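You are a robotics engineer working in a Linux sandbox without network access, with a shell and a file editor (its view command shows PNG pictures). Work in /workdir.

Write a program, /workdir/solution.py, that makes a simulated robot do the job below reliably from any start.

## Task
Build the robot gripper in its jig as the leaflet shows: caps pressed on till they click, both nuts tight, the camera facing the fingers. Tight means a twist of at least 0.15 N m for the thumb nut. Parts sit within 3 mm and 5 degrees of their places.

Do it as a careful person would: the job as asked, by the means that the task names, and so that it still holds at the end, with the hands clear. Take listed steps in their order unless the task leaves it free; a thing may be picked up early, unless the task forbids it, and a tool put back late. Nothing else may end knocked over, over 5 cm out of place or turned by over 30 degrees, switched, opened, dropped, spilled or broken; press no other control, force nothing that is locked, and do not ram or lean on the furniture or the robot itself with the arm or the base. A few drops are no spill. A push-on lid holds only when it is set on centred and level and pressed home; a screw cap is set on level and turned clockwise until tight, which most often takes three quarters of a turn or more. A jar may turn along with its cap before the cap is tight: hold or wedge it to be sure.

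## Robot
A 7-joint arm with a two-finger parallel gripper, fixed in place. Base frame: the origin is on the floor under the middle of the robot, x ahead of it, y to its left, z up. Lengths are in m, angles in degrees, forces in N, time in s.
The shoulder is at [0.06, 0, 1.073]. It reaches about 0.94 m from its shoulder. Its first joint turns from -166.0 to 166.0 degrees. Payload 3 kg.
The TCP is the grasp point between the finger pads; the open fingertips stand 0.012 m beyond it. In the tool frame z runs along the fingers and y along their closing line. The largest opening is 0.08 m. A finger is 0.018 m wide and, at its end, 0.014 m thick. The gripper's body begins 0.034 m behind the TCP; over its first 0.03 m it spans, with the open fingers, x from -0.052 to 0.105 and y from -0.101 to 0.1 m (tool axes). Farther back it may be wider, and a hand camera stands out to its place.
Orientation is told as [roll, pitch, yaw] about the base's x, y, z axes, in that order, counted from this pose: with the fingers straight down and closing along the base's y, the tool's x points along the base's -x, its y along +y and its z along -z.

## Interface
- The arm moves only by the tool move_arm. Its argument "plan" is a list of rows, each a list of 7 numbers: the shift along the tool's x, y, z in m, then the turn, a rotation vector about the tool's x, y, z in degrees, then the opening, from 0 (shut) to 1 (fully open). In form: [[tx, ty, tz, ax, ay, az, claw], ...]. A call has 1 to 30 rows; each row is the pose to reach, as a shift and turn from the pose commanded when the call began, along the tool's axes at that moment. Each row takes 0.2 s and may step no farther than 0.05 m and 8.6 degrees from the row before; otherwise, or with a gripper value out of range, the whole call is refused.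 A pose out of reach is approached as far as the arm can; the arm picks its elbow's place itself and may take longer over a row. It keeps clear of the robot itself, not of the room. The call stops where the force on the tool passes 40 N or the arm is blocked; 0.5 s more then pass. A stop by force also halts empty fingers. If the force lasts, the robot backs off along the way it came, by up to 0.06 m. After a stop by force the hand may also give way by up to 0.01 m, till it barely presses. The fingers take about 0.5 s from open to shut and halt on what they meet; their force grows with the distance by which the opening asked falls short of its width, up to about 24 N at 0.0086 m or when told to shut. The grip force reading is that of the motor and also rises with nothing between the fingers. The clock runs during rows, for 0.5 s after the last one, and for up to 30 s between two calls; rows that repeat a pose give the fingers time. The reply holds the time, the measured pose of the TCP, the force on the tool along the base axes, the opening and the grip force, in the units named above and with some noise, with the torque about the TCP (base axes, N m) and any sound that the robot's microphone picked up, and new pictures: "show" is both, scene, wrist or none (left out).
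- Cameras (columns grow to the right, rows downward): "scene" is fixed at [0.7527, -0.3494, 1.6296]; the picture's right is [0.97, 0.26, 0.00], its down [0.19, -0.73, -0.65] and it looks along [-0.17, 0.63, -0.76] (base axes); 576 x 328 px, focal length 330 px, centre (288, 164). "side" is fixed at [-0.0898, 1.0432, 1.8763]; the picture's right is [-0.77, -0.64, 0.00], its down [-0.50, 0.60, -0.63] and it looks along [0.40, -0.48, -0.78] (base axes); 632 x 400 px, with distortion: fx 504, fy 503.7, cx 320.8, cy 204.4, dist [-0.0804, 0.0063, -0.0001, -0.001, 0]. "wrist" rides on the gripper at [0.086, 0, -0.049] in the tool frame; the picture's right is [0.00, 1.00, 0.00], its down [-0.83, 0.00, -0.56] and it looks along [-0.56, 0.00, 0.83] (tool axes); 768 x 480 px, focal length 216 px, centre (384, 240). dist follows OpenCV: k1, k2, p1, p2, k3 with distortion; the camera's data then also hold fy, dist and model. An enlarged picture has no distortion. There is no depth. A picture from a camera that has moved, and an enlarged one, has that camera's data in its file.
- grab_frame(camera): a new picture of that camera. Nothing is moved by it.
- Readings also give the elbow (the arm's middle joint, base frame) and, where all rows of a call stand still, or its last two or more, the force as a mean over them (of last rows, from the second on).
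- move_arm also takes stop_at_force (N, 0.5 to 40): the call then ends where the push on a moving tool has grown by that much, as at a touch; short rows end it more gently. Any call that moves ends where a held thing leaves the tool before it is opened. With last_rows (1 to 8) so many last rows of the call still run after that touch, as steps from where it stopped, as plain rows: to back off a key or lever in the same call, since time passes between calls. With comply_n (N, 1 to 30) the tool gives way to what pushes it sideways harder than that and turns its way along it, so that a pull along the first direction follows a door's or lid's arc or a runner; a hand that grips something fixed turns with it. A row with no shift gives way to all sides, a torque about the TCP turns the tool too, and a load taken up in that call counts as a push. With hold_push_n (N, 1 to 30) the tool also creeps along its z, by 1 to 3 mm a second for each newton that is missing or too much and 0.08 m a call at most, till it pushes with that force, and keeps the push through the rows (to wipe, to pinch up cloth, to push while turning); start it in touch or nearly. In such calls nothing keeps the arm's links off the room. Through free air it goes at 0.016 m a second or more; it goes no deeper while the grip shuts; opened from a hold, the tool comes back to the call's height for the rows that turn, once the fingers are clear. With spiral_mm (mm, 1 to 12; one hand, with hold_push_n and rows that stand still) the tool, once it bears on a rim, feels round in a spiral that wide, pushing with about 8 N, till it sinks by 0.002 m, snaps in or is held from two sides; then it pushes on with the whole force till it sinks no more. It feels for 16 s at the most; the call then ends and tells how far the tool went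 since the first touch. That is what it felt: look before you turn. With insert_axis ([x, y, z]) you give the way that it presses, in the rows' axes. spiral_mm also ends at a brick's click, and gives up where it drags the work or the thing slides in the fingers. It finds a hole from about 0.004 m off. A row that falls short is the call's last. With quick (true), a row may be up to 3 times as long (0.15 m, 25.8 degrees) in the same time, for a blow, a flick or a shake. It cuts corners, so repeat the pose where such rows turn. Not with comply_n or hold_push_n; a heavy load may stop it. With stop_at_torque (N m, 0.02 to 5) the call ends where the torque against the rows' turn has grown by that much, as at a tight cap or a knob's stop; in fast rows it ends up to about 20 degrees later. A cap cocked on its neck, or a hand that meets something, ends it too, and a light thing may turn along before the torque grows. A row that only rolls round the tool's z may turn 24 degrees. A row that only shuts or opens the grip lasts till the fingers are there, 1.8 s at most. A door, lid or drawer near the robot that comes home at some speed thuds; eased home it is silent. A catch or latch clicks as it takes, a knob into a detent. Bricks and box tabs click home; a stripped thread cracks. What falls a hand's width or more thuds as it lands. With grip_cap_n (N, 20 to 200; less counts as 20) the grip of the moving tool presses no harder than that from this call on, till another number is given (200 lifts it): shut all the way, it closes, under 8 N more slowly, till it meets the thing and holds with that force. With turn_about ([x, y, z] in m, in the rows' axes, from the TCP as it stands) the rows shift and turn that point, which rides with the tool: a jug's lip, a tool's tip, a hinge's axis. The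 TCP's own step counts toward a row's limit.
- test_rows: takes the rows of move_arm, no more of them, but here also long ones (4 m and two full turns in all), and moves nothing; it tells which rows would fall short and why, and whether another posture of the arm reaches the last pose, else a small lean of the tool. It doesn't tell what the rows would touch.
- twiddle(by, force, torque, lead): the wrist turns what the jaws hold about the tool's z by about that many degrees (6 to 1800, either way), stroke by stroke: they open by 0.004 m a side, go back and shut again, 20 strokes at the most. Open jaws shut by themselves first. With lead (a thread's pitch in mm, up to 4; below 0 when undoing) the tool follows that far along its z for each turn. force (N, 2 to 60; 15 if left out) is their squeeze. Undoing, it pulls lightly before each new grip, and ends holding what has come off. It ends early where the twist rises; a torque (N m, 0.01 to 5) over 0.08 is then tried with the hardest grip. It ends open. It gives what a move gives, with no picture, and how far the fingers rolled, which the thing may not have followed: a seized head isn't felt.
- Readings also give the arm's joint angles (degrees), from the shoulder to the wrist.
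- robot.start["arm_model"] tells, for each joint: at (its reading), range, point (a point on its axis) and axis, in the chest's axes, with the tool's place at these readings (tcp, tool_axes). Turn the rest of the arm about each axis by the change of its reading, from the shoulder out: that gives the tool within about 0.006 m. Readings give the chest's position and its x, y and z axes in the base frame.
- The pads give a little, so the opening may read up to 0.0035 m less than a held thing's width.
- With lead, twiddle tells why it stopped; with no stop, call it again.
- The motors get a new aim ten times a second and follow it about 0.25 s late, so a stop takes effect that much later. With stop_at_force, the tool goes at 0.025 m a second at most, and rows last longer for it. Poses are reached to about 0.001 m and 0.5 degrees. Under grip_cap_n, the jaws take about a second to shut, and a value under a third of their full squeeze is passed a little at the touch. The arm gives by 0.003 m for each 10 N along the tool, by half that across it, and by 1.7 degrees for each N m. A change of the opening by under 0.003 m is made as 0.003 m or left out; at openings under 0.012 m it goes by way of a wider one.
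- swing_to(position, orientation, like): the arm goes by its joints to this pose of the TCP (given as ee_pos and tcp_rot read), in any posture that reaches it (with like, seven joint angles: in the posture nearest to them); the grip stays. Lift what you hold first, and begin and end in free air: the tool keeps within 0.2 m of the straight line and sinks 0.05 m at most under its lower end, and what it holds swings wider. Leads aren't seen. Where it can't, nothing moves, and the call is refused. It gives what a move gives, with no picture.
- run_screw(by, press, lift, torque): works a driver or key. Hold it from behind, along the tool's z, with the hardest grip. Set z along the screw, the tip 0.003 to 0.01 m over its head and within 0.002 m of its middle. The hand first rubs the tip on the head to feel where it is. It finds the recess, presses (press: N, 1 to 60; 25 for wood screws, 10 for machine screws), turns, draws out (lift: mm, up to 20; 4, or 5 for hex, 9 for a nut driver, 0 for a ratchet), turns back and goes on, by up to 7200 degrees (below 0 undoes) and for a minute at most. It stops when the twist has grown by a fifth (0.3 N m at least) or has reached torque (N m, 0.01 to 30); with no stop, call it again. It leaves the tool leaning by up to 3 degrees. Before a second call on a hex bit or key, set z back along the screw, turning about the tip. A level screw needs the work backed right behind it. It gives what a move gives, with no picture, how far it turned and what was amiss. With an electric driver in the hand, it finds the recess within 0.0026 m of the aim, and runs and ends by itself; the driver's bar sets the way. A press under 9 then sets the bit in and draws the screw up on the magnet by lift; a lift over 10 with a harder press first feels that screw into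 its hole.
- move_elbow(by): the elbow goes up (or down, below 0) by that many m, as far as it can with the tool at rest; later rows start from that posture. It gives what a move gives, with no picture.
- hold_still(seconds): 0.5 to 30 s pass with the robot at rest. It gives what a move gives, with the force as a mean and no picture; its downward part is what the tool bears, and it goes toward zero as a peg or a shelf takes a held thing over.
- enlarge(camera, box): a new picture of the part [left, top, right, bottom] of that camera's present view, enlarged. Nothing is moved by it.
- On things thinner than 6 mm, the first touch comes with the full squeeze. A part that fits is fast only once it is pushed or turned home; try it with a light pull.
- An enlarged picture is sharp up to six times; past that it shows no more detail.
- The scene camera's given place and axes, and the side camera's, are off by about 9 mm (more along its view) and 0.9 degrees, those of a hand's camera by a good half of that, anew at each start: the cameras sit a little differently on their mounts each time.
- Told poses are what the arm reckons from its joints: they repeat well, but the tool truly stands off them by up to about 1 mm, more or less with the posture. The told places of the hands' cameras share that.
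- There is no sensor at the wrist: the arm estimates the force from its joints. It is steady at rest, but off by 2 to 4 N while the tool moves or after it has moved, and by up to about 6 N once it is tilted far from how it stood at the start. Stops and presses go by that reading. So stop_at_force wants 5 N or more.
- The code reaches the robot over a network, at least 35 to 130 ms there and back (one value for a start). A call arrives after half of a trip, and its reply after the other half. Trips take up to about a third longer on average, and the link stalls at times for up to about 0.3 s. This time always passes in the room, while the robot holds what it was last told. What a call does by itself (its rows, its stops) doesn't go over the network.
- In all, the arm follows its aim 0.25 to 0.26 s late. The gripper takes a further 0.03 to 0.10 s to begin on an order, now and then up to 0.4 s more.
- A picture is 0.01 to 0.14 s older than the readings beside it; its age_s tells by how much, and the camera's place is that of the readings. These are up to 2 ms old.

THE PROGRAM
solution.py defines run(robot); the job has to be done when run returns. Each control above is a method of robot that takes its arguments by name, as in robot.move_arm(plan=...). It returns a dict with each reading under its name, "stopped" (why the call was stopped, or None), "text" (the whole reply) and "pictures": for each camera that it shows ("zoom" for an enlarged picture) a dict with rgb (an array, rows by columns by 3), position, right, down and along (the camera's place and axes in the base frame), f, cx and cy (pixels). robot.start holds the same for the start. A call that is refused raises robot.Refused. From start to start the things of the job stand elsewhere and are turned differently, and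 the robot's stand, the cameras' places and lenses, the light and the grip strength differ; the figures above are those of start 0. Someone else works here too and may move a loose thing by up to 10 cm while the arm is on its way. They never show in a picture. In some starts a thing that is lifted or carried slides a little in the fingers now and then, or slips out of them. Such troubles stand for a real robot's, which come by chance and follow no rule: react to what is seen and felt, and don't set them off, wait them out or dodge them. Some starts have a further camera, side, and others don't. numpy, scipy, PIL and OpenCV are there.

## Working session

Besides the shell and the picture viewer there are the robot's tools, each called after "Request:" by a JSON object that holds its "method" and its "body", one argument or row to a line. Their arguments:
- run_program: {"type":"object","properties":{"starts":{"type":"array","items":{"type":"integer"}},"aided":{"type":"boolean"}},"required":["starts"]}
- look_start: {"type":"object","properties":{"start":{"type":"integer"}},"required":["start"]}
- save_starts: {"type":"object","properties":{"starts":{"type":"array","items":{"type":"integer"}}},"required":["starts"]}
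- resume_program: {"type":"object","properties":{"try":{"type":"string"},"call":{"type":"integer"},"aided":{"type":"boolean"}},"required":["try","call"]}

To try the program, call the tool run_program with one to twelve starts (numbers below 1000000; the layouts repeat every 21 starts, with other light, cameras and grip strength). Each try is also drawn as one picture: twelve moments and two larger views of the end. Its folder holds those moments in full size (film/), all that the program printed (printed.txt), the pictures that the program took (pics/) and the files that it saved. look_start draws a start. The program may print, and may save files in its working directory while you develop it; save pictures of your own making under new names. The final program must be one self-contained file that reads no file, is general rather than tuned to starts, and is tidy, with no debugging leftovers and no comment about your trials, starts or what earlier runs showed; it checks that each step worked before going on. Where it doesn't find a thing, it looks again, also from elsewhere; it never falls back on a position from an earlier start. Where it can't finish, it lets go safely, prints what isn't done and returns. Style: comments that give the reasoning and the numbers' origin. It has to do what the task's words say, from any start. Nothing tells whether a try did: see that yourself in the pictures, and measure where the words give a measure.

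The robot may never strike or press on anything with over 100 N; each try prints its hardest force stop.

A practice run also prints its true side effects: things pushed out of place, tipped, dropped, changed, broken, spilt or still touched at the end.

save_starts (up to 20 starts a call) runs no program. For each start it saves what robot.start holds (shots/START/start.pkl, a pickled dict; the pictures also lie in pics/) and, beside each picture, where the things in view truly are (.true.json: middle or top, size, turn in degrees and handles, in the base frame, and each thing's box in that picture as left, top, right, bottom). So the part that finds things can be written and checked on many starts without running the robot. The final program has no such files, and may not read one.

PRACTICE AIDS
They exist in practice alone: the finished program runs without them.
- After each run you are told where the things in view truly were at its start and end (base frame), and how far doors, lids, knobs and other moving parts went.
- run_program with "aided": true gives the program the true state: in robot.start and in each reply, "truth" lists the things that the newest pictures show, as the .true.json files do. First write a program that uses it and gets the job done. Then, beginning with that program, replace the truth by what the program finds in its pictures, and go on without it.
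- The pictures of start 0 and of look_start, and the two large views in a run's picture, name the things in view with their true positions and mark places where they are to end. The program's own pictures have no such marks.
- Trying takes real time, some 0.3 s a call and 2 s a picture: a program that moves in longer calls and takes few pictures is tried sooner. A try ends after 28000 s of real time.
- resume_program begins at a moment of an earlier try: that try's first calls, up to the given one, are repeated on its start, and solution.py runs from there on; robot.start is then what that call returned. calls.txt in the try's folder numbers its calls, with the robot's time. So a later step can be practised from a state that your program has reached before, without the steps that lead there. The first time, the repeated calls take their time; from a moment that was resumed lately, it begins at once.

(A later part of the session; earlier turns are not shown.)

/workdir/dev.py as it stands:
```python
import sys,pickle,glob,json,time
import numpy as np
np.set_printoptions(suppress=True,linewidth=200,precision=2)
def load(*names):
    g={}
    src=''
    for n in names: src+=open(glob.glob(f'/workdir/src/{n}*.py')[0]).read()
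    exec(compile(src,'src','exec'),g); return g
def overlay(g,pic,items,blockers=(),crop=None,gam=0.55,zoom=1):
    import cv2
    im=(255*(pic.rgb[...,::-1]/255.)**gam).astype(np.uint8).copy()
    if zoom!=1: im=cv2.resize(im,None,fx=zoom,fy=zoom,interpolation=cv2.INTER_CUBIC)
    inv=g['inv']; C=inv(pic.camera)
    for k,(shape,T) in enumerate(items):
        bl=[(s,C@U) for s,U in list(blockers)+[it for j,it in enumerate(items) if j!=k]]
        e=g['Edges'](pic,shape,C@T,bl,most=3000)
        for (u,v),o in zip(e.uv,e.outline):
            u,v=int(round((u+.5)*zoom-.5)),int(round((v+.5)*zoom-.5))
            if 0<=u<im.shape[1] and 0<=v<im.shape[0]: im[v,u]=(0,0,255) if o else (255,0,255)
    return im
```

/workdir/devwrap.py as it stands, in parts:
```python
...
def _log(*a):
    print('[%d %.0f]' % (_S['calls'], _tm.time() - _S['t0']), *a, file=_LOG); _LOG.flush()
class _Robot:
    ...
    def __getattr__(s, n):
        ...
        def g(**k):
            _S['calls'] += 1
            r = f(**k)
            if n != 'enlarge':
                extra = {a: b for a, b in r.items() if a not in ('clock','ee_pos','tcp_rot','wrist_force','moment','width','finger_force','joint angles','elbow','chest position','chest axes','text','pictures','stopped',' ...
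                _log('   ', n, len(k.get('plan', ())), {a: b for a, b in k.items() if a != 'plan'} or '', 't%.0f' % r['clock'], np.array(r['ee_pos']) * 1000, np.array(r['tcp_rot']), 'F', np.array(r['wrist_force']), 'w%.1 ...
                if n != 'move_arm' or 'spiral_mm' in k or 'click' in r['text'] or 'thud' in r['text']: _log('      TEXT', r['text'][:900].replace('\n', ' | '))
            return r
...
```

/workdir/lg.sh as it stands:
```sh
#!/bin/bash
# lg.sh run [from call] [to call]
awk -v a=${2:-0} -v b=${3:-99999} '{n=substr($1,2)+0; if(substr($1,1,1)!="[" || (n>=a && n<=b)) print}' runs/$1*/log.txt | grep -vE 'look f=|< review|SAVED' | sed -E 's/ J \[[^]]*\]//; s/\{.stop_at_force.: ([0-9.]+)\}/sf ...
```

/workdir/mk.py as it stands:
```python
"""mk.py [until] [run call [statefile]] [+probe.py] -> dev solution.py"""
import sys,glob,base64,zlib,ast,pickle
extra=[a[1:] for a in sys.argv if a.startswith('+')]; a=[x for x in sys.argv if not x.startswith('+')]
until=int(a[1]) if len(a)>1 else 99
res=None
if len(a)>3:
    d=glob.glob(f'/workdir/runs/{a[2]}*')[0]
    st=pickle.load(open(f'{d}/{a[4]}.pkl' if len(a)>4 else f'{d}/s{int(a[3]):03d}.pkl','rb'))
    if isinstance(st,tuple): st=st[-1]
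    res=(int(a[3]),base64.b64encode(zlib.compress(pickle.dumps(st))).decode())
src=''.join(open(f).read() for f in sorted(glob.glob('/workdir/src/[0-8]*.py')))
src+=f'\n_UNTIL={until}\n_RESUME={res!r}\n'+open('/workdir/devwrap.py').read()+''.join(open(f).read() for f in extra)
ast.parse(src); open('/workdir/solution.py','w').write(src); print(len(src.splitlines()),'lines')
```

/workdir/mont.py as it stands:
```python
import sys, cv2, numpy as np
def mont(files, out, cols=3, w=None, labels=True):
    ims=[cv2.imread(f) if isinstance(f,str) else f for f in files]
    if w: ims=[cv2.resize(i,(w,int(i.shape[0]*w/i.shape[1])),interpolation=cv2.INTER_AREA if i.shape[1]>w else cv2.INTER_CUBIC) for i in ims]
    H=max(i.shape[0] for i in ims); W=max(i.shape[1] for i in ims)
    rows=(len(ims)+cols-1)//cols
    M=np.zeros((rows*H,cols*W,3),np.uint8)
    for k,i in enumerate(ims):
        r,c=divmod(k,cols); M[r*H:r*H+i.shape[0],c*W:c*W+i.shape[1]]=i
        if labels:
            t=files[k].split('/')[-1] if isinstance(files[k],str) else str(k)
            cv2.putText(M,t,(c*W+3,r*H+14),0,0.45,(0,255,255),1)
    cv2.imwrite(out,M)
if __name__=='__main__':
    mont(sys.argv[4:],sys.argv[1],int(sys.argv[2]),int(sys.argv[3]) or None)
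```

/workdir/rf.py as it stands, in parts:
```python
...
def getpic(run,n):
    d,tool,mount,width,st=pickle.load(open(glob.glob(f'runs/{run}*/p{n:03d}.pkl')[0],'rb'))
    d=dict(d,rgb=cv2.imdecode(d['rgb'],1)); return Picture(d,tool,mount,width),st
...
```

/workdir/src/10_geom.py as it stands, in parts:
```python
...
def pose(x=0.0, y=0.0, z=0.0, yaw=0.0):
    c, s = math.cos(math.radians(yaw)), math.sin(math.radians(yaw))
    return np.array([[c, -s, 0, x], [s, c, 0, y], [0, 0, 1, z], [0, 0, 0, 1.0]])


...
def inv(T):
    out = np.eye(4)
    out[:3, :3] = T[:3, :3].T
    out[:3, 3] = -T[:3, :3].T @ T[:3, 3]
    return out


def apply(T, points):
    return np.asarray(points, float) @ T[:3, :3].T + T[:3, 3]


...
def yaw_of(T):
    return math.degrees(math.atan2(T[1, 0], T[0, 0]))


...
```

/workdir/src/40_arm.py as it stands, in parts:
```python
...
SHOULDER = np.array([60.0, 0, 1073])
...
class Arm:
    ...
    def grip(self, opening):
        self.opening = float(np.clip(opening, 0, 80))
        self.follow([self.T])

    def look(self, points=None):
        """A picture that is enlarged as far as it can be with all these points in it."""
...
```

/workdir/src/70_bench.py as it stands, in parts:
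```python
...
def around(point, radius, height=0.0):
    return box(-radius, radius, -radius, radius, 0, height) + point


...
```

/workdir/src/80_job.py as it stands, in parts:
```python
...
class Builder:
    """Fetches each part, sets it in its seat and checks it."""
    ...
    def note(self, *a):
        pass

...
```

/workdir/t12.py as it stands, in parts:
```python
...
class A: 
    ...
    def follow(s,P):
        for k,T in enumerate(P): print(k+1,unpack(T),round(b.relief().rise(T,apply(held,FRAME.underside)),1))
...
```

```bash
cd /workdir; W=1000 ./lg.sh 022_start4 | grep -vE '< refit|fit sup|< measure' | cut -c1-700
```

```text
[322 550] > do left pad
[322 550] > pick pad .
[322 550] < choose pad 0.67 [694.54 415.36 735.09 20.9 ] . -> grasp(hold (-10, 0, 11.5, 90, 31.4) tool [-13. 0. 23.3 0. ] pitch 0 open 35.8 cost 8.2 seat (41.4, 2.899996948242233))
[323 553] mv 13 t623 [683.1 410.9 834. ] [ 0.2 -0.1 21.1] F [-0.7 1. 0. ] w35.5 g0 
[324 555] < choose pad 1.00 [695.09 415.49 734.86 20.55] . -> grasp(hold (-10, 0, 11.5, 90, 31.4) tool [-10.16 0. 25.18 0. ] pitch -15 open 41.4 cost 3.2 seat None)
[325 557] mv 13 t627 [685.4 411.7 771.4] [ -0.4 -14.9 20.7] F [ 0.1 -1.6 1.4] w41.6 g0 
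[326 559] mv 5 sf6 t628 [685.2 412.3 760.1] [ 0.1 -15.4 20.5] F [0.1 1.9 0.7] w41.6 g0 
[328 561] mv 1 t630 [685.2 412.3 760.2] [ 0.1 -15.4 20.5] F [0. 1.8 0.7] w31.0 g44 
[328 561] < pick pad . -> True
[328 561] > put_down .
[329 565] mv 22 t635 [661.7 392.7 776.8] [ 0.3 -15.1 99.8] F [ 0.6 -0.3 -0.3] w31.0 g44 
[330 566] mv 1 t636 [659.9 393.4 775.4] [ 0.3 -15. 99.8] F [-1.9 0.2 -0.6] w31.0 g44 
[331 567] HELD pad (-10, 0, 11.5, 90) [-0.05 0.08 -0.04 0.4 1.04 0.77]
[332 569] mv 12 sf6 t639 [661.1 392.8 760.2] [ 0. -15.7 100.9] F [-0.2 2. 2.6] w31.0 g44 
[333 570] mv 1 t639 [661.1 392.7 760. ] [ 0. -15.7 100.9] F [-0.4 2.1 0.8] w41.0 g0 
[334 571] mv 5 sf15 t641 [661. 392.8 773.2] [ 0. -15.7 100.9] F [ 0.3 0.2 -1.8] w41.0 g0 
[334 571] < put_down . -> None
[334 571] > pick pad .
[334 571] < choose pad 1.00 [658.9 402.94 735.09 100. ] . -> grasp(hold (-5.6, 0, 11.5, 0, 16.2) tool [ -5.6 0. 23.3 -90. ] pitch 0 open 26.2 cost 2.1 seat (26.2, 2.899996948242233))
[335 575] mv 22 t646 [660.2 397. 833.2] [ 0.2 -0.3 10.1] F [ 0.2 -0.3 1.2] w25.9 g0 
[336 576] < choose pad 1.00 [658.23 402.19 736.26 100.71] . -> grasp(hold (-5.6, 0, 11.5, 0, 16.2) tool [ -5.6 0. 23.3 -90. ] pitch 0 open 26.2 cost 2.0 seat (26.2, 2.899996948242233))
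[337 578] mv 12 t650 [658.9 396.3 771.8] [ 0.1 0.2 10.6] F [-2.3 -0.2 -0.2] w25.9 g0 
[338 579] mv 6 sf6 t651 [659.1 396.3 758.7] [ 0.1 0.2 10.6] F [ 0. 1.3 -0.3] w25.9 g0 
[340 581] mv 1 t652 [658.9 397.3 759.3] [-0.3 -0.2 11. ] F [-0.1 1. -0.8] w14.4 g44 
[340 581] < pick pad . -> True
[340 581] > insert left pad
[341 585] mv 22 t657 [479.3 527.4 856.9] [ 0.1 -0.2 44.8] F [-1.7 -0.5 -0.2] w14.4 g44 
[342 586] mv 1 t658 [477.6 526.9 855.2] [ 0.3 0.3 45.3] F [-0.5 -0.5 0.6] w14.4 g44 
[343 588] HELD pad (-5.6, 0, 11.5, 0) [-1.86 -0.35 1.45 1.24 0.16 0.56]
[344 591] mv 5 sf6 t661 [475.4 526.4 848.8] [ 1.1 -0.6 45.8] F [ 0.1 -0.1 -0.5] w14.4 g44 
[345 592] mv 5 sf6 t663 [475.7 526.7 841.8] [ 1.2 -0.1 45.8] F [ 0.4 -0.8 -1.5] w14.4 g44 
[346 595] mv 14 sf8 t666 [476.3 526.2 827.6] [ 1.3 -0.1 45.8] F [-0.7 -0.2 -0.2] w14.4 g44 
[346 595] < note left pad [-0.3 -0.4 2.21 0.07 -0.09 -0.16] [ 0.5 0.55 0.17 -0.01 0.03 0.39] -> None
[347 597] mv 1 t667 [476.4 526.1 827.3] [ 1.3 -0.1 46.3] F [-0.3 1. 1.6] w26.5 g0 
[348 599] mv 5 sf15 t669 [475.6 525.8 840.1] [ 1.3 -0.1 46.3] F [-0.3 0. 2. ] w26.5 g0 
[349 599] mv 5 t670 [476.2 525.8 875.5] [ 1.2 -0.1 45.8] F [-0.9 -0.1 1. ] w26.5 g0 
[350 601] < check left pad -> True
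[350 601] < insert left pad -> True
[350 601] < do left pad -> None
[350 601] > do cover
[350 601] > pick cover .
[350 601] < choose cover 0.77 [ 494.82 222.08 735.09 -179.47] . -> grasp(hold (0, 17, 8.2, 0, 25.6) tool [ 0. 17. 20. -90.] pitch 0 open 35.6 cost 1.2 seat (35.6, 0.0))
[351 603] mv 16 t675 [494.2 205.1 830.7] [-0.1 0.2 90.5] F [-0.7 -1.3 1. ] w35.5 g0 
[352 604] < choose cover 1.00 [ 494.97 221.96 734.97 -179.56] . -> grasp(hold (0, 17, 8.2, 0, 25.6) tool [ 0. 17. 20. -90.] pitch 0 open 35.6 cost 1.2 seat (35.6, 0.0))
[353 606] mv 12 t678 [495.8 205.1 770. ] [ 0.1 -0.2 90.4] F [-0.4 0.2 -0.7] w35.5 g0 
[354 607] mv 7 sf6 t680 [494.9 205.3 754.9] [-0.1 0.2 90.4] F [-0.3 -0.4 -0.3] w35.5 g0 
[356 609] mv 1 t681 [494.8 205.4 754.9] [-0.1 0.2 90.4] F [-0.3 -0.5 -0.8] w25.0 g44 
[356 609] < pick cover . -> True
[356 609] > insert cover
[357 614] mv 22 t686 [422. 419.7 863.9] [ 0. 0.2 -142.8] F [ 1.1 0.5 -1.4] w25.2 g44 
[358 616] mv 6 t688 [418.8 432.5 863.1] [ -0.2 -0.3 -134.5] F [ 0.3 0.1 -0.2] w25.2 g44 
[359 617] HELD cover (0, 17, 8.2, 0) [-0.14 -0.05 -0.1 -0.23 -0.18 -0.03]
[360 620] mv 6 sf6 t690 [417.9 432.5 854.9] [ -0.1 0.1 -135. ] F [ 0.3 0.4 -2.2] w25.2 g44 
[361 621] mv 5 sf6 t692 [418.9 433.1 847.9] [ -0.3 0.8 -135. ] F [-1.4 1.2 -0.2] w25.2 g44 
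[362 627] mv 18 sf8 t696 [418.4 432.1 828.6] [ -0.3 0. -135. ] F [ 1.5 -0.4 3.6] w25.2 g44 
[362 627] < note cover [ 0.27 -0.42 0.1 -0.33 0.05 -0.03] [0.29 0.02 0.21 0.16 0.02 0.04] -> None
[363 628] mv 1 t697 [418.1 432.2 827.4] [ -0.3 0. -135. ] F [-1. -0.6 0.5] w35.3 g0 
[364 629] mv 6 sf15 t698 [417.9 431.9 844. ] [ -0.3 0. -135. ] F [-1.9 -0.1 0.9] w35.3 g0 
[365 630] mv 5 t700 [418.3 432.9 878.8] [ -0.2 0.6 -135. ] F [-1. -1.4 -0.6] w35.3 g0 
[366 632] < check cover -> True
[366 632] < insert cover -> True
[366 632] < do cover -> None
[366 632] > do right nut
[366 632] > pick nut .
[366 632] < choose nut 0.98 [527.19 390.77 735.09 0. ] . -> grasp(hold (0, 0, 4.5, None, 21.6) tool [ 0.14 -0.08 18.18 150. ] pitch -15 open 31.6 cost 2.4 seat None)
[367 635] mv 22 t706 [544. 381. 825.4] [ 0.3 -15. 149.9] F [-0.6 -0.4 0.2] w31.1 g0 
[368 636] < choose nut 1.00 [527.52 390.67 734.95 0. ] . -> grasp(hold (0, 0, 4.5, None, 21.6) tool [ 0.12 -0.1 18.18 140. ] pitch -15 open 31.6 cost 2.3 seat None)
[369 639] mv 12 t709 [527.8 390.3 779.3] [ -0.3 -15.2 140.3] F [-0.6 -0.9 -1.5] w31.1 g0 
[370 640] mv 5 sf6 t711 [528. 390.7 765.2] [ -0.1 -14.8 139.7] F [ 0.6 -0.5 0. ] w31.1 g0 
[371 641] mv 6 sf6 t712 [527.1 390.7 752.9] [ 0.4 -15. 140.1] F [-0.1 -0.7 -0.6] w31.1 g0 
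[373 644] mv 1 t713 [527.1 390.6 752.7] [ 0.4 -15. 140.1] F [-0.2 -0.6 -0.6] w20.5 g44 
[373 644] < pick nut . -> True
[373 644] > put_down .
[374 650] mv 15 t718 [561.1 350.1 768.8] [ -0.3 -15.3 120.1] F [ 0.8 0.3 -0.2] w20.5 g44 
[375 651] HELD nut (0, 0, 4.5, None) [-0.48 -0.04 -0.05 0.21 -0.16 0. ]
[376 654] mv 13 sf6 t722 [561.9 350.3 752.6] [ 0.3 -14.8 120. ] F [-0.7 -0.1 0.7] w20.5 g45 STOP stopped in row 13: force 
[377 655] mv 1 t723 [561.9 350.3 752.6] [ 0.3 -14.8 120. ] F [-0.7 0. 0.7] w31.7 g0 
[378 656] mv 5 sf15 t724 [561.8 350.5 766.7] [ 0.3 -14.8 120. ] F [ 0.3 -0.4 -1.1] w31.7 g0 
[378 656] < put_down . -> None
[378 656] > pick nut .
[378 656] < choose nut 1.00 [561.74 350.14 735.09 -20. ] . -> grasp(hold (0, 0, 4.5, None, 21.6) tool [ 0. 0. 16.3 110. ] pitch 0 open 31.6 cost 0.2 seat (31.6, 0.0))
[379 657] mv 14 t728 [562.5 349.9 826.5] [ 0.1 0. 89.9] F [-0.6 1.8 1.1] w31.7 g0 
[380 658] < choose nut 1.00 [562.22 349.81 735.19 0. ] . -> grasp(hold (0, 0, 4.5, None, 21.6) tool [ 0. 0. 16.3 90. ] pitch 0 open 31.6 cost 0.2 seat (31.6, 0.0))
[381 660] mv 12 t731 [561.7 349.7 763. ] [ 0.1 0. 89.9] F [-0.2 0. 0.3] w31.7 g0 
[382 661] mv 5 sf6 t732 [562.4 349.7 751.9] [-0.2 -0.1 90.2] F [-0.1 -0.7 -0.9] w31.7 g0 
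[384 663] mv 1 t733 [562.4 349.7 751.9] [-0.2 -0.1 90.2] F [-0.2 -0.7 -0.9] w20.9 g45 
[384 663] < pick nut . -> True
[384 663] > insert right nut
[385 667] mv 22 t738 [420.4 375.5 860.2] [ 0.1 0.1 75.1] F [ 0. -0.8 0.2] w20.9 g44 
[386 668] HELD nut (0, 0, 4.5, None) [-0.17 0.07 -0.14 -0.1 -0.48 0. ]
[387 670] mv 6 sf6 t740 [420.7 375.9 851.3] [-0.2 0.5 75.1] F [0.5 2.3 0. ] w20.9 g44 
[388 671] mv 5 sf6 t742 [420.3 375.7 845.4] [-0.3 0.5 75.1] F [ 1.7 -0.3 0. ] w20.9 g44 
[389 676] mv 14 sf8 t745 [420.9 375.8 836.7] [ 0.1 0.7 75.6] F [-3.3 1. 0.9] w20.9 g44 STOP stopped in row 10: force 
[389 676] < note right nut [ 0.19 0.05 5.38 -0.11 0.17 0.34] [-0.23 0.74 0.2 -0.11 0.03 0.24] -> None
[390 779] twiddle 0 {'by': 1800, 'force': 15, 'torque': 0.22, 'lead': 0.8} t805 [420.6 375.4 834.6] [ -0.8 -1.4 -95.1] F [-0.5 0. 0.2] w33.7 g0 {'fingers rolled': 1070.0, 'strokes': 7}
[390 779] TEXT clock: 805.4 | ee_pos: [0.4206, 0.3754, 0.8346] | tcp_rot: [-0.8, -1.4, -95.1] | wrist_force: [-0.5, 0.0, 0.2] | mean force: [-0.25, -0.14, 0.06] | moment: [-0.09, -0.05, 0.08] | width: 0.0337 | finger_force: 0.1 | joint angles: [-62.1, -57.7, 107.6, 126.3, 69.4, 59.5, 98.0] | elbow: [-0.0022, 0.2851, 1.221] | chest position: [-0.0001, -0.0, 1.073] | chest axes: [[1.0, 0.0, 0.0], [0.0, 1.0, 0.0], [0.0, 0.0, 1.0]] | fingers rolled: 1070.0 | strokes: 7
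[390 779] < note right nut 3.28 -> None
[391 953] twiddle 0 {'by': 1800, 'force': 15, 'torque': 0.22, 'lead': 0.8} t874 [420.4 375.7 831.1] [ -1. -1.6 -95.4] F [-0.4 0. -1.6] w32.6 g0 {'fingers rolled': 1080.0, 'strokes': 7}
[391 953] TEXT clock: 874.2 | ee_pos: [0.4204, 0.3757, 0.8311] | tcp_rot: [-1.0, -1.6, -95.4] | wrist_force: [-0.4, 0.0, -1.6] | mean force: [-0.04, 0.21, -1.17] | moment: [-0.04, -0.06, 0.24] | width: 0.0326 | finger_force: 0.1 | joint angles: [-62.3, -58.2, 107.9, 126.1, 69.7, 59.8, 98.3] | elbow: [-0.002, 0.2858, 1.2179] | chest position: [-0.0001, -0.0, 1.073] | chest axes: [[1.0, 0.0, 0.0], [0.0, 1.0, 0.0], [0.0, 0.0, 1.0]] | fingers rolled: 1080.0 | strokes: 7
[391 953] < note right nut -0.22 -> None
[392 954] mv 1 t875 [420.4 375.7 831.1] [ -1. -1.6 -95.4] F [-0.4 0. -1.6] w32.6 g0 
[393 956] mv 5 sf15 t876 [420.5 375.4 844.9] [ -1. -1.6 -95.3] F [-0.7 -0.6 -0.2] w32.6 g0 
[394 958] mv 22 t878 [419.6 375.2 850.1] [ 0. -2. -119.5] F [-0.3 -2.2 0.9] w32.6 g0 {'out of reach, approached as far as the arm can': 'row 4 (row 4: joint 7 at its end (1 is at the shoulder); short by 0.001 m and 5.0 degrees)'}
[395 958] Traceback (most recent call last):
 File "solution.py", line 1576, in run
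 try: _run(_Robot(robot))
 ~~~~^^^^^^^^^^^^^^^
 File "solution.py", line 1458, in run
 Builder(robot).build()
 ~~~~~~~~~~~~~~~~~~~~^^
 File "solution.py", line 1245, in build
 self.do(step)
 ~~~~~~~^^^^^^
 File "solution.py", line 1571, in do3
 return do2(step)
 File "solution.py", line 1567, in <lambda>
 do = s.do; s.do = lambda step: None if step in s.bench.built else do(step)
 ~~^^^^^^
 File "solution.py", line 1522, in g
 h0 = getattr(s, 'held', None); r = f(s, *a, **k)
 ~^^^^^^^^^^^^
 File "solution.py", line 1256, in do
 if self.grasp.seat is not None and self.insert(step):
 ~~~~~~~~~~~^^^^^^
 File "solution.py", line 1522, in g
 h0 = getattr(s, 'held', None); r = f(s, *a, **k)
 ~^^^^^^^^^^^^
 File "solution.py", line 1435, in insert
 arm.follow(between(arm.T, shifted(home, z=50), 10) + [shifted(home, z=50)])
 ~~~~~~~~~~^^^^^^^^^^^^^^^^^^^^^^^^^^^^^^^^^^^^^^^^^^^^^^^^^^^^^^^^^^^^^^^^^
 File "solution.py", line 553, in follow
 self.note(self.robot.mv(plan=self.rows(poses[first:first + 22]), **options))
 ~~~~~~~~~~~~~~~~~~~^^^^^^^^^^^^^^^^^^^^^^^^^^^^^^^^^^^^^^^^^^^^^^^^^^^^
 File "solution.py", line 1478, in g
 r = f(**k)
 return self._answer()
 ~~~~~~~~~~~~^^
Refused: row 1 steps farther than a row can; nothing moved
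```

```bash
cd /workdir; grep -E 'move_arm|twiddle' runs/022_start4/log.txt | sed -E 's/.* t([0-9]+) (\[[^]]*\]) (\[[^]]*\]).* J (\[[^]]*\]).*/\1 \2 \3 \4/' | awk 'NR%3==0' | cut -c1-140; python - <<'E'
import pickle
s=pickle.load(open('/workdir/shots/4/start.pkl','rb')); print(s['arm_model']); print(s['joint angles'])
E
```

```text
628 [685.2 412.3 760.1] [  0.1 -15.4  20.5] [-106  -75  126   81   73   44  -20]
636 [659.9 393.4 775.4] [  0.3 -15.   99.8] [-116  -63  136   83   68   57 -105]
641 [661.  392.8 773.2] [  0.  -15.7 100.9] [-116  -63  136   83   69   57 -106]
651 [659.1 396.3 758.7] [ 0.1  0.2 10.6] [-108  -75  124   77   65   63   -5]
658 [477.6 526.9 855.2] [ 0.3  0.3 45.3] [-82 -58 121  94  56  62 -24]
666 [476.3 526.2 827.6] [ 1.3 -0.1 45.8] [-83 -60 123  95  59  60 -26]
670 [476.2 525.8 875.5] [ 1.2 -0.1 45.8] [-81 -56 119  95  56  63 -24]
680 [494.9 205.3 754.9] [-0.1  0.2 90.4] [ -97  -45  131  132   68   35 -111]
688 [418.8 432.5 863.1] [  -0.2   -0.3 -134.5] [ -88  -28  138  123   30   39 -196]
696 [418.4 432.1 828.6] [  -0.3    0.  -135. ] [ -92  -32  143  123   33   36 -197]
700 [418.3 432.9 878.8] [  -0.2    0.6 -135. ] [ -87  -25  137  124   27   39 -193]
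711 [528.  390.7 765.2] [ -0.1 -14.8 139.7] [-106  -50  140  105   60   53 -141]
718 [561.1 350.1 768.8] [ -0.3 -15.3 120.1] [-109  -50  139  107   66   51 -131]
724 [561.8 350.5 766.7] [  0.3 -14.8 120. ] [-109  -51  138  106   66   52 -130]
732 [562.4 349.7 751.9] [-0.2 -0.1 90.2] [-98 -59 131 106  62  47 -92]
740 [420.7 375.9 851.3] [-0.2  0.5 75.1] [-67 -41 114 129  55  47 -65]
805 [420.6 375.4 834.6] [ -0.8  -1.4 -95.1] [-62 -58 108 126  69  60  98]
876 [420.5 375.4 844.9] [ -1.   -1.6 -95.3] [-61 -57 106 126  68  61  99]
{'at': [16.12, -18.39, 0.57, 143.81, 0.22, 54.61, 16.52], 'range': [[-164.0, 164.0], [-99.0, 99.0], [-164.0, 164.0], [6.0, 174.0], [-164.0, 164.0], [-33.0, 179.0], [-209.0, 119.0]], 'point': [[0.06, 0.0, 0.0], [0.06, 0.0, 0.0], [-0.0358, -0.0277, 0.2999], [0.0392, -0.0051, 0.3259], [0.385, 0.0978, 0.1705], [0.385, 0.0978, 0.1705], [0.4693, 0.1228, 0.0635]], 'axis': [[0.0, 0.0, 1.0], [-0.2776, 0.9607, 0.0], [-0.303, -0.0876, 0.949], [-0.2866, 0.958, -0.0031], [0.7812, 0.2318, -0.5796], [-0.2845, 0.9587, -0.0001], [-0.0005, -0.0002, -1.0]], 'slides': [False, False, False, False, False, False, False], 'tcp': [0.4692, 0.1228, -0.0365], 'tool_axes': [[-1.0, -0.0002, 0.0005], [-0.0002, 1.0, -0.0002], [-0.0005, -0.0002, -1.0]]}
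[16.1, -18.4, 0.6, 143.8, 0.2, 54.6, 16.5]
```

```bash
cd /workdir; cat > probes/nut1.py <<'E'

def _probe(s):
    arm=s.arm
    for k in range(3):
        r=arm.robot.twiddle(by=1800, force=15, torque=0.22, lead=0.8); arm.note(r)
        _log({k:v for k,v in r.items() if k not in ('text','pictures')})
        arm.look(around(arm.T[:3,3]-(0,0,16),25,15))
        if k and r.get('fingers rolled',0)<500: break
Builder.build=_probe
E
python mk.py 99 022_start4 391 p386 +probes/nut1.py
```

```text
1587 lines
```

Request:
{"method": "resume_program", "body": {
  "try": "022_start4",
  "call": 391
}}

```text
start 4: the program ran to its end; ended at 911 s after 4 calls; force stops 0; side effects: none; picture: runs/023_start4/film.png
truly, at the start (base frame, m): gripper frame middle [0.269, 0.575, 0.764], turned -167.0 degrees; servo middle [0.038, 0.758, 0.76], turned -79.0 degrees; pinion middle [0.399, 0.666, 0.744], turned 48.0 degrees; gear link middle [-0.03, 0.665, 0.748], turned 68.0 degrees; guide link middle [0.038, 0.574, 0.748], turned 162.0 degrees; finger middle [0.283, 0.796, 0.743], turned 168.0 degrees; finger pad middle [0.69, 0.413, 0.745], turned 20.0 degrees; gear link middle [0.289, 0.309, 0.748], turned -68.0 degrees; guide link middle [0.602, 0.355, 0.748], turned -13.0 degrees; finger middle [0.782, 0.164, 0.743], turned 73.0 degrees; finger pad middle [0.355, 0.246, 0.745], turned 58.0 degrees; cover middle [0.495, 0.22, 0.745], turned -180.0 degrees; wrist camera middle [0.097, 0.623, 0.753], turned 152.0 degrees; pin cap middle [0.689, 0.193, 0.741], turned 10.0 degrees; pin cap middle [0.785, 0.307, 0.741], turned 174.0 degrees; pin cap middle [0.486, 0.367, 0.741], turned -46.0 degrees
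truly, at the end (base frame, m): gripper frame middle [0.394, 0.408, 0.796], turned -45.0 degrees; servo middle [0.391, 0.394, 0.774], turned -45.0 degrees; pinion middle [0.398, 0.387, 0.798], turned -46.0 degrees; gear link middle [0.396, 0.454, 0.802], turned 86.0 degrees; guide link middle [0.426, 0.479, 0.802], turned 86.0 degrees; finger middle [0.438, 0.514, 0.807], turned -44.0 degrees; finger pad middle [0.476, 0.528, 0.812], turned 136.0 degrees; gear link middle [0.44, 0.41, 0.802], turned 5.0 degrees; guide link middle [0.465, 0.44, 0.802], turned 5.0 degrees; finger middle [0.5, 0.452, 0.807], turned -46.0 degrees; finger pad middle [0.514, 0.491, 0.812], turned -46.0 degrees; cover middle [0.408, 0.422, 0.819], turned -46.0 degrees; wrist camera middle [0.097, 0.623, 0.753], turned 152.0 degrees; pin cap middle [0.492, 0.442, 0.815], turned 35.0 degrees; pin cap middle [0.398, 0.488, 0.815], turned -151.0 degrees; pin cap middle [0.428, 0.506, 0.815], turned 20.0 degrees
built 16 calls 395 real 538 s cpu 1
```

```bash
cd /workdir; W=1500 ./lg.sh 023_start4 | grep -v TEXT; ls runs/023_start4/pics | tail -5; python mont.py v/a.png 2 768 $(ls runs/023_start4/pics/*.png | tail -2)
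```

```text
[392 498] twiddle 0 {'by': 1800, 'force': 15, 'torque': 0.22, 'lead': 0.8} t897 [421.1 375.6 831.3] [ 0.8 1.9 73.4] F [-0.1 0.7 -0.2] w32.6 g0 STOP the twist at the wrist rose to the torque asked for {'fingers rolled': 53.0, 'strokes': 2}
[392 498] {'stopped': 'the twist at the wrist rose to the torque asked for', 'clock': 897.0, 'ee_pos': [0.4211, 0.3756, 0.8313], 'tcp_rot': [0.8, 1.9, 73.4], 'wrist_force': [-0.1, 0.7, -0.2], 'mean force': [0.07, 0.83, -0.21], 'moment': [-0.12, -0.04, 0.07], 'width': 0.0326, 'finger_force': 0.0, 'joint angles': [-74.1, -38.7, 122.2, 128.0, 50.3, 43.6, -60.9], 'elbow': [0.063, 0.2421, 1.2922], 'chest position': [-0.0001, -0.0, 1.073], 'chest axes': [[1.0, 0.0, 0.0], [0.0, 1.0, 0.0], [0.0, 0.0, 1.0]], 'fingers rolled': 53.0, 'strokes': 2}
[394 537] twiddle 0 {'by': 1800, 'force': 15, 'torque': 0.22, 'lead': 0.8} t911 [421.1 375.1 831.6] [-0.5 1.6 30.4] F [-1. 0.2 -0.1] w32.9 g0 STOP the twist at the wrist rose to the torque asked for {'fingers rolled': 37.0, 'strokes': 2}
[394 537] {'stopped': 'the twist at the wrist rose to the torque asked for', 'clock': 910.6, 'ee_pos': [0.4211, 0.3751, 0.8316], 'tcp_rot': [-0.5, 1.6, 30.4], 'wrist_force': [-1.0, 0.2, -0.1], 'mean force': [-0.99, 0.29, -0.05], 'moment': [-0.11, -0.1, 0.15], 'width': 0.0329, 'finger_force': 0.0, 'joint angles': [-69.2, -44.3, 116.9, 127.5, 57.4, 47.9, -22.1], 'elbow': [0.0409, 0.258, 1.273], 'chest position': [-0.0001, -0.0, 1.073], 'chest axes': [[1.0, 0.0, 0.0], [0.0, 1.0, 0.0], [0.0, 0.0, 1.0]], 'fingers rolled': 37.0, 'strokes': 2}
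447_zoom.json
447_zoom.png
449_zoom.json
449_zoom.png
```

View /workdir/v/a.png

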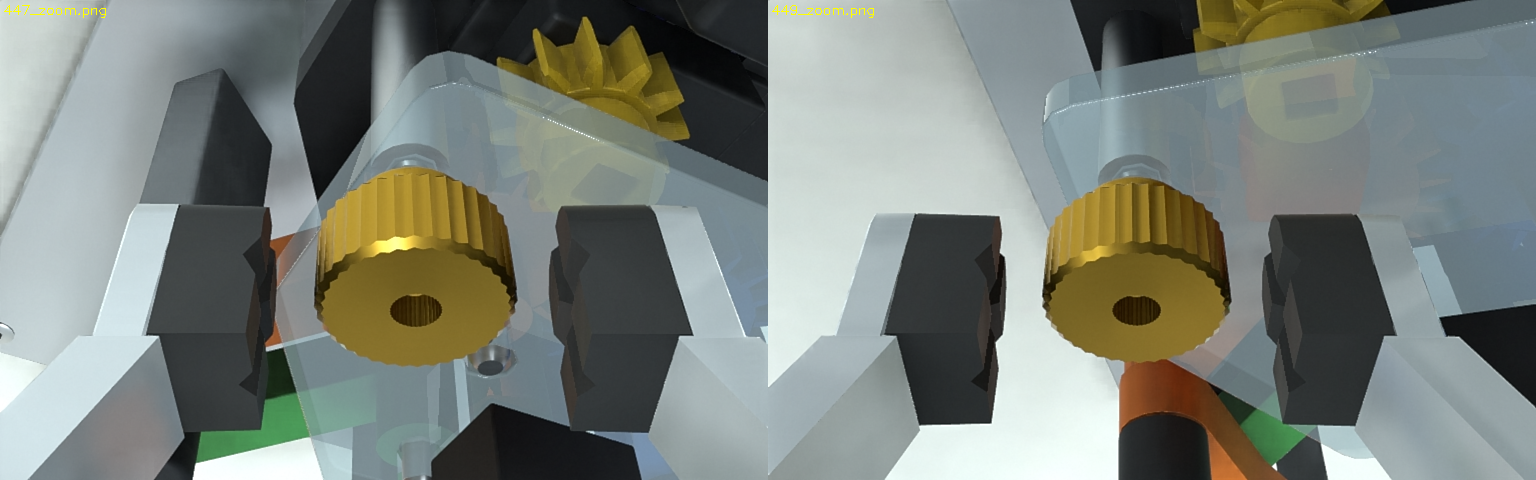

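```bash
cd /workdir; cat > probes/nut2.py <<'E'

def _probe(s):
    arm=s.arm
    def M(tag): 
        r=arm.robot.hold_still(seconds=1.0); arm.note(r); _log(tag,'M',r['moment'],'yaw',r['tcp_rot'][2])
    def turn(a,n):
        for k in range(n):
            arm.follow([arm.T@pose(yaw=a)]*2); _log('   turned',a,'M',arm.reply['moment'],'yaw',arm.reply['tcp_rot'][2])
    arm.opening=arm.width
    M('open'); arm.grip(0); M('shut'); turn(2,6); arm.grip(32); M('open')
    arm.grip(0); M('shut'); turn(-2,8); arm.grip(32); M('open')
    for t in (0.3,0.45,0.8):
        r=arm.robot.twiddle(by=360, force=15, torque=t, lead=0.8); arm.note(r)
Builder.build=_probe
E
python mk.py 99 023_start4 392 p393 +probes/nut2.py
```

```text
1592 lines
```

Request:
{"method": "resume_program", "body": {
  "try": "023_start4",
  "call": 392
}}

```text
start 4: the program ran to its end; ended at 1016 s after 26 calls; force stops 0; side effects: none; picture: runs/024_start4/film.png
truly, at the start (base frame, m): gripper frame middle [0.269, 0.575, 0.764], turned -167.0 degrees; servo middle [0.038, 0.758, 0.76], turned -79.0 degrees; pinion middle [0.399, 0.666, 0.744], turned 48.0 degrees; gear link middle [-0.03, 0.665, 0.748], turned 68.0 degrees; guide link middle [0.038, 0.574, 0.748], turned 162.0 degrees; finger middle [0.283, 0.796, 0.743], turned 168.0 degrees; finger pad middle [0.69, 0.413, 0.745], turned 20.0 degrees; gear link middle [0.289, 0.309, 0.748], turned -68.0 degrees; guide link middle [0.602, 0.355, 0.748], turned -13.0 degrees; finger middle [0.782, 0.164, 0.743], turned 73.0 degrees; finger pad middle [0.355, 0.246, 0.745], turned 58.0 degrees; cover middle [0.495, 0.22, 0.745], turned -180.0 degrees; wrist camera middle [0.097, 0.623, 0.753], turned 152.0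 degrees; pin cap middle [0.689, 0.193, 0.741], turned 10.0 degrees; pin cap middle [0.785, 0.307, 0.741], turned 174.0 degrees; pin cap middle [0.486, 0.367, 0.741], turned -46.0 degrees
truly, at the end (base frame, m): gripper frame middle [0.394, 0.408, 0.796], turned -45.0 degrees; servo middle [0.391, 0.394, 0.774], turned -45.0 degrees; pinion middle [0.398, 0.387, 0.798], turned -46.0 degrees; gear link middle [0.396, 0.454, 0.802], turned 86.0 degrees; guide link middle [0.426, 0.479, 0.802], turned 86.0 degrees; finger middle [0.438, 0.514, 0.807], turned -44.0 degrees; finger pad middle [0.476, 0.528, 0.812], turned 136.0 degrees; gear link middle [0.44, 0.41, 0.802], turned 6.0 degrees; guide link middle [0.465, 0.44, 0.802], turned 5.0 degrees; finger middle [0.5, 0.452, 0.807], turned -46.0 degrees; finger pad middle [0.514, 0.491, 0.812], turned -46.0 degrees; cover middle [0.408, 0.422, 0.819], turned -46.0 degrees; wrist camera middle [0.097, 0.623, 0.753], turned 152.0 degrees; pin cap middle [0.493, 0.442, 0.815], turned 35.0 degrees; pin cap middle [0.398, 0.488, 0.815], turned -151.0 degrees; pin cap middle [0.428, 0.506, 0.815], turned 20.0 degrees
built 16 calls 418 real 519 s cpu 1
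```

```bash
cd /workdir; W=260 ./lg.sh 024_start4 | grep -vE 'TEXT| mv |hold_still'
```

```text
[393 221] open M [-0.12, -0.04, 0.07] yaw 73.4
[395 230] shut M [-0.14, -0.09, 0.1] yaw 73.4
[396 234] turned 2 M [-0.15, -0.14, 0.08] yaw 71.9
[397 238] turned 2 M [-0.15, -0.21, 0.23] yaw 70.0
[398 243] turned 2 M [-0.07, -0.37, 0.25] yaw 67.9
[399 248] turned 2 M [-0.07, -0.01, 0.21] yaw 66.2
[400 252] turned 2 M [-0.2, -0.13, 0.13] yaw 64.3
[401 256] turned 2 M [0.03, -0.28, 0.36] yaw 61.9
[403 260] open M [-0.06, -0.18, 0.06] yaw 61.4
[405 269] shut M [0.0, -0.14, 0.06] yaw 61.4
[406 274] turned -2 M [-0.2, -0.12, -0.16] yaw 63.2
[407 278] turned -2 M [-0.15, -0.02, 0.02] yaw 65.0
[408 282] turned -2 M [-0.02, 0.05, 0.14] yaw 67.0
[409 287] turned -2 M [-0.03, 0.01, 0.06] yaw 69.1
[410 291] turned -2 M [-0.19, 0.01, -0.1] yaw 71.2
[411 295] turned -2 M [-0.22, -0.07, -0.05] yaw 73.4
[412 299] turned -2 M [-0.13, -0.24, -0.01] yaw 75.2
[413 303] turned -2 M [-0.07, -0.17, -0.08] yaw 77.0
[415 307] open M [-0.04, -0.05, 0.07] yaw 77.6
[416 375] twiddle 0 {'by': 360, 'force': 15, 'torque': 0.3, 'lead': 0.8} t954 [421.1 374.8 832.4] [ 1.3 1.8 77.5] F [-0.3 -1.1 -1.1] w32.9 g0 {'fingers rolled': 360.0, 'strokes': 4}
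[417 461] twiddle 0 {'by': 360, 'force': 15, 'torque': 0.45, 'lead': 0.8} t989 [421.1 375. 832.8] [ 0. 2.3 15. ] F [0.7 0.4 0. ] w33.3 g0 STOP the twist at the wrist rose to the torque asked for {'fingers rolled': 236.0, 'strokes': 5}
[418 519] twiddle 0 {'by': 360, 'force': 15, 'torque': 0.8, 'lead': 0.8} t1016 [420.2 374.8 834.1] [ 0.7 2.1 15.5] F [-1.6 -0.1 0.9] w33.7 g0 {'fingers rolled': 360.0, 'strokes': 4}
```

```bash
cd /workdir; cat > probes/nut3.py <<'E'

def _probe(s):
    arm=s.arm
    def tr(tag):
        r=arm.robot.grab_frame(camera='wrist')
        _log(tag,[t for t in r.get('truth',[]) if 'nut' in str(t.get('name',t))])
    arm.opening=arm.width
    tr('start')
    for t,f,by in ((0.22,15,200),(0.22,15,200),(0.22,40,200),(0.3,40,200),(0.45,40,200)):
        r=arm.robot.twiddle(by=by, force=f, torque=t, lead=0.8); arm.note(r); tr('after')
    arm.grip(0)
    for k in range(4):
        arm.follow([arm.T@pose(yaw=4)]*2); _log('   M',arm.reply['moment'],'yaw',arm.reply['tcp_rot'][2]); tr('turned')
    for k in range(4):
        arm.follow([arm.T@pose(yaw=-4)]*2); _log('   M',arm.reply['moment'],'yaw',arm.reply['tcp_rot'][2]); tr('undone')
Builder.build=_probe
E
sed -i "s/if n != 'enlarge':/if n not in ('enlarge', 'grab_frame'):/" devwrap.py
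python mk.py 99 023_start4 391 p393 +probes/nut3.py
```

```text
1594 lines
```

Request:
{"method": "resume_program", "body": {
  "try": "022_start4",
  "call": 391,
  "aided": true
}}

```text
start 4: the program ran to its end; ended at 967 s after 28 calls; force stops 0; side effects: gr nut1 is still touched; picture: runs/025_start4/film.png
truly, at the start (base frame, m): gripper frame middle [0.269, 0.575, 0.764], turned -167.0 degrees; servo middle [0.038, 0.758, 0.76], turned -79.0 degrees; pinion middle [0.399, 0.666, 0.744], turned 48.0 degrees; gear link middle [-0.03, 0.665, 0.748], turned 68.0 degrees; guide link middle [0.038, 0.574, 0.748], turned 162.0 degrees; finger middle [0.283, 0.796, 0.743], turned 168.0 degrees; finger pad middle [0.69, 0.413, 0.745], turned 20.0 degrees; gear link middle [0.289, 0.309, 0.748], turned -68.0 degrees; guide link middle [0.602, 0.355, 0.748], turned -13.0 degrees; finger middle [0.782, 0.164, 0.743], turned 73.0 degrees; finger pad middle [0.355, 0.246, 0.745], turned 58.0 degrees; cover middle [0.495, 0.22, 0.745], turned -180.0 degrees; wrist camera middle [0.097, 0.623, 0.753], turned 152.0 degrees; pin cap middle [0.689, 0.193, 0.741], turned 10.0 degrees; pin cap middle [0.785, 0.307, 0.741], turned 174.0 degrees; pin cap middle [0.486, 0.367, 0.741], turned -46.0 degrees
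truly, at the end (base frame, m): gripper frame middle [0.393, 0.408, 0.796], turned -45.0 degrees; servo middle [0.391, 0.394, 0.774], turned -44.0 degrees; pinion middle [0.398, 0.387, 0.798], turned -44.0 degrees; gear link middle [0.395, 0.454, 0.802], turned 85.0 degrees; guide link middle [0.425, 0.479, 0.802], turned 85.0 degrees; finger middle [0.438, 0.514, 0.807], turned -44.0 degrees; finger pad middle [0.476, 0.528, 0.812], turned 136.0 degrees; gear link middle [0.44, 0.41, 0.802], turned 5.0 degrees; guide link middle [0.465, 0.44, 0.802], turned 4.0 degrees; finger middle [0.499, 0.452, 0.807], turned -47.0 degrees; finger pad middle [0.514, 0.491, 0.812], turned -47.0 degrees; cover middle [0.407, 0.423, 0.819], turned -45.0 degrees; wrist camera middle [0.097, 0.623, 0.753], turned 152.0 degrees; pin cap middle [0.492, 0.442, 0.815], turned 34.0 degrees; pin cap middle [0.398, 0.488, 0.815], turned -152.0 degrees; pin cap middle [0.428, 0.507, 0.815], turned 19.0 degrees
built 16 calls 419 real 433 s cpu 1
```

```bash
cd /workdir; W=420 ./lg.sh 025_start4 | grep -vE 'TEXT| mv |hold_still'
```

```text
[392 172] start [{'name': 'thumb nut', 'centre': [0.643, 0.294, 0.742], 'size': [0.022, 0.021, 0.014], 'yaw': 156.0, 'tilt': 0, 'foot_top_z': [0.735, 0.749]}]
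[393 219] twiddle 0 {'by': 200, 'force': 15, 'torque': 0.22, 'lead': 0.8} t896 [421. 376.5 831.3] [ 0.7 1.7 73.1] F [-0.8 -0.3 -0.1] w32.6 g0 STOP the twist at the wrist rose to the torque asked for {'fingers rolled': 46.0, 'strokes': 2}
[394 220] after []
[395 292] twiddle 0 {'by': 200, 'force': 15, 'torque': 0.22, 'lead': 0.8} t924 [422.2 376.3 831.7] [-0.3 1.8 35. ] F [-2.2 0.9 0.7] w32.6 g0 {'fingers rolled': 200.0, 'strokes': 4}
[396 294] after []
[397 323] twiddle 0 {'by': 200, 'force': 40, 'torque': 0.22, 'lead': 0.8} t935 [422.3 376.2 831.7] [ 0. 1.9 31.1] F [-0.5 -0.6 0.4] w32.2 g0 STOP the twist at the wrist rose to the torque asked for {'fingers rolled': 2.0, 'strokes': 2}
[398 325] after []
[399 355] twiddle 0 {'by': 200, 'force': 40, 'torque': 0.3, 'lead': 0.8} t946 [422.7 376.2 831.7] [-0.1 1.9 24.4] F [ 0. 0.3 -0.8] w32.2 g0 STOP the twist at the wrist rose to the torque asked for {'fingers rolled': 2.0, 'strokes': 2}
[400 357] after []
[401 389] twiddle 0 {'by': 200, 'force': 40, 'torque': 0.45, 'lead': 0.8} t958 [422.7 375.7 831.4] [-0.1 2. 13.5] F [-1.4 0.8 0.4] w32.2 g0 STOP the twist at the wrist rose to the torque asked for {'fingers rolled': 2.0, 'strokes': 2}
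[402 390] after []
[404 396] M [-0.03, -0.13, 0.53] yaw 10.3
[405 398] turned []
[406 401] M [0.1, 0.15, 0.53] yaw 6.4
[407 403] turned []
[408 406] M [-0.13, 0.23, 0.26] yaw 2.1
[409 408] turned []
[410 411] M [0.19, 0.11, 0.37] yaw -1.7
[411 412] turned []
[412 416] M [-0.01, -0.13, 0.03] yaw 1.5
[413 417] undone []
[414 421] M [-0.13, 0.17, -0.03] yaw 5.4
[415 422] undone []
[416 426] M [-0.24, -0.17, -0.04] yaw 9.6
[417 428] undone []
[418 432] M [-0.27, -0.14, -0.14] yaw 13.2
[419 433] undone []
```

```bash
cd /workdir; ./lg.sh 021_start1 361 | cut -c1-200; cat > t13.py <<'E'
from rf import *
for run,f in (('021_start1','s361'),('021_start0','s305')):
    st=pickle.load(open(glob.glob(f'runs/{run}*/{f}.pkl')[0],'rb')); J=st['jig']
    print(run,[(k,(inv(J)@T)[:2,3].round(),round(yaw_of(inv(J)@T)),round(s,2)) for s,k,T in st['loose']],[(k,(inv(J)@T)[:2,3].round(),round(yaw_of(inv(J)@T))) for k,T in st['fixtures']], apply(inv(J),SHOULDER).round())
p,st=getpic('021_start0',405); q,_=getpic('021_start3',int(sorted(glob.glob('runs/021_start3/p[0-9]*.pkl'))[-9][-7:-4]))
print(sorted(glob.glob('runs/021_start3/p[0-9]*.pkl'))[-30:-20])
mont([p.rgb[...,::-1],q.rgb[...,::-1]],'v/a.png',2)
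E
python t13.py; ./lg.sh 021_start3 48 62 | cut -c1-160
```

```text
[361 892] < measure . . -> .
[361 892] fit sup 0.93 share 0.81 n 856 x [-0.2 0.58 1.1 -0.02 0.03 -0.03 0. 0. 0. 0. 0. 0. 0. 0. 0. 0. 0. 0. 0. 0. 0. -0. 0.08 0.29 -0. 0.09 0.27 -0.19 0.8 -0.05] err [0
[361 892] < check right pad -> True
[361 892] fit sup 0.77 share 0.74 n 502 x [-0.21 -1.19 0.92 0.43 -2.18 0.2 ] err [0.04 0.25 0.25 0.39 0.21 0.14]
[361 892] < insert right pad -> True
[361 892] < do right pad -> None
[361 892] > do left pad
[361 892] > pick pad .
[361 892] < choose pad 0.69 [587.22 566.29 734.7 -1.07] . -> None
021_start1 [('nut', array([174., -56.]), 45, 0.93), ('cover', array([347.,  19.]), 82, 0.75), ('nut', array([ 432., -142.]), 45, 0.8), ('camera', array([-204., -117.]), -139, 0.74), ('pad', array([ 24., 181.]), 44, 0.69)] [(0, array([-47., 255.]), 10), (1, array([377., 265.]), 14), (2, array([-458.,  369.]), 0), (3, array([-406.,   -0.]), 0)] [  54. -592.  338.]
021_start0 [('camera', array([-469.,  -25.]), -71, 0.82), ('cover', array([204., -36.]), -8, 0.82), ('nut', array([487.,  70.]), 45, 0.9), ('cap', array([43., 73.]), 45, 0.75), ('nut', array([ 375., -164.]), 45, 0.9), ('pad', array([117., 197.]), -175, 0.76), ('cap', array([122., 257.]), 45, 0.39), ('pad', array([195.,  62.]), -156, 0.93)] [(0, array([-90., 260.]), -8), (1, array([327., 249.]), 14), (2, array([-460.,  372.]), 0), (3, array([-405.,   -0.]), 0)] [ -96. -592.  338.]
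['runs/021_start3/p096.pkl', 'runs/021_start3/p097.pkl', 'runs/021_start3/p100.pkl', 'runs/021_start3/p101.pkl', 'runs/021_start3/p103.pkl', 'runs/021_start3/p105.pkl', 'runs/021_start3/p106.pkl', 'runs/021_start3/p108.pkl', 'runs/021_start3/p109.pkl', 'runs/021_start3/p111.pkl']
[48 124] < measure . . -> .
[48 124] fit sup 0.77 share 0.72 n 506 x [-0.2 0.19 -0.12 0.01 -0.05 -0.05] err [0.06 0.07 0.08 0.06 0.06 0.04]
[48 124] < check frame -> True
[48 124] fit sup 0.74 share 0.73 n 512 x [-0.05 0.3 0.31 -0.06 0.07 0.02] err [0.03 0.04 0.08 0.08 0.08 0.05]
[48 124] < insert frame -> True
[48 124] < do frame -> None
[48 124] > do servo
[48 124] > pick servo .
[48 124] < choose servo 0.78 [252.43 679.3 734.91 85.4 ] . -> grasp(hold (0, -7.5, 30.5, 0, 39.6) tool [ -0. -10.5 42.3 90. ] pitch 0 open 49.6 cost 5.0 seat (4
[49 128] mv 22 t107 [262.2 678.4 852.6] [ -0.3 -0.1 175.5] F [1.3 1.3 2. ] w48.6 g0 
[50 130] mv 3 t108 [263.3 678.9 852.6] [ 0.1 0.1 175.4] F [1.1 0.1 1.7] w48.6 g0 
[51 132] < refit servo 0.38 [254.82 680.05 734.91 73.13] . . -> ([253.81 679.75 735.11 78.03], 0.45)
[51 132] fit sup 0.45 share 0.44 n 311 x [-0.57 0.84 0.21 4.9 ] err [0.04 0.19 0.26 0.29]
[51 132] fit sup 0.37 share 0.32 n 224 x [ 0.28 -1.05 -0.11 2.83] err [0.05 0.2 0.28 0.31]
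[51 132] < choose servo 1.00 [253.81 679.75 735.11 78.03] . -> grasp(hold (0, -7.5, 30.5, 0, 39.6) tool [ -0. -10.5 42.3 90. ] pitch 0 open 49.6 cost 4.9 seat (
[52 134] mv 11 t112 [264.8 677.1 800.2] [ 0.1 0.1 168.2] F [0.8 0.5 0.7] w48.6 g0 
[53 136] mv 9 sf6 t114 [263.5 677.6 777.2] [ -0.1 0. 168. ] F [0.4 0.3 1.9] w48.6 g0 
[54 137] < refit servo 1.00 [253.81 679.75 735.11 78.03] . -> ([251.41 679.74 734.44 85.22], 0.95)
[54 137] fit sup 0.95 share 0.85 n 523 x [-0.5 2.28 -0.67 7.19] err [0.03 0.1 0.06 0.16]
[55 139] mv 1 t116 [263.6 677.5 777.2] [ -0.1 0. 168. ] F [0.7 0.4 1.7] w39.7 g40 
[55 139] < pick servo . -> True
[55 139] > insert servo
[56 145] mv 22 t121 [416.6 439.9 884.9] [ 0. -0.1 68. ] F [0.1 1. 0. ] w39.7 g40 
[57 148] mv 12 t124 [453. 384.6 853.4] [ 0.1 -0.2 45.3] F [1.4 1.5 1.5] w39.7 g40 
[58 150] mv 6 sf6 t126 [453.3 383.9 834.7] [-0.2 0.4 44.8] F [0.1 0.3 2.4] w39.7 g40 
[59 152] HELD servo (0, -7.5, 30.5, 0) [ 6.35 -0.6 7.95 2.11 -3.86 -3.05]
[59 152] < refit_held . -> True
[59 152] fit sup 0.62 share 0.60 n 415 x [ 6.35 -0.6 7.95 2.11 -3.86 -3.05] err [0.16 0.06 0.11 0.25 0.21 0.39]
[59 152] < measure . . -> .
[59 152] fit sup 0.67 share 0.60 n 782 x [ 0.03 -0.58 0.05 -0.03 0.11 0. 0.03 0.29 0.09] err [0.08 0.07 0.05 0.04 0.04 0.03]
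[59 152] < insert servo -> False
[59 152] > put_down .
[60 159] mv 22 t133 [351.4 486.6 816.4] [ 1.9 3.6 86.9] F [2.3 0.4 0.4] w39.7 g40 
[61 162] mv 4 t135 [350.6 486.5 801.3] [ 2.3 3.9 86.9] F [-0.8 1.2 0.8] w39.7 g40 
[62 165] HELD servo (0, -7.5, 30.5, 0) [ -3.28 -0.18 5.11 -0.97 -23.74 -1.61]
[62 165] < refit_held . -> True
[62 165] fit sup 0.59 share 0.54 n 378 x [ -3.28 -0.18 5.11 -0.97 -23.74 -1.61] err [0.18 0.05 0.12 0.27 0.14 0.28]
```

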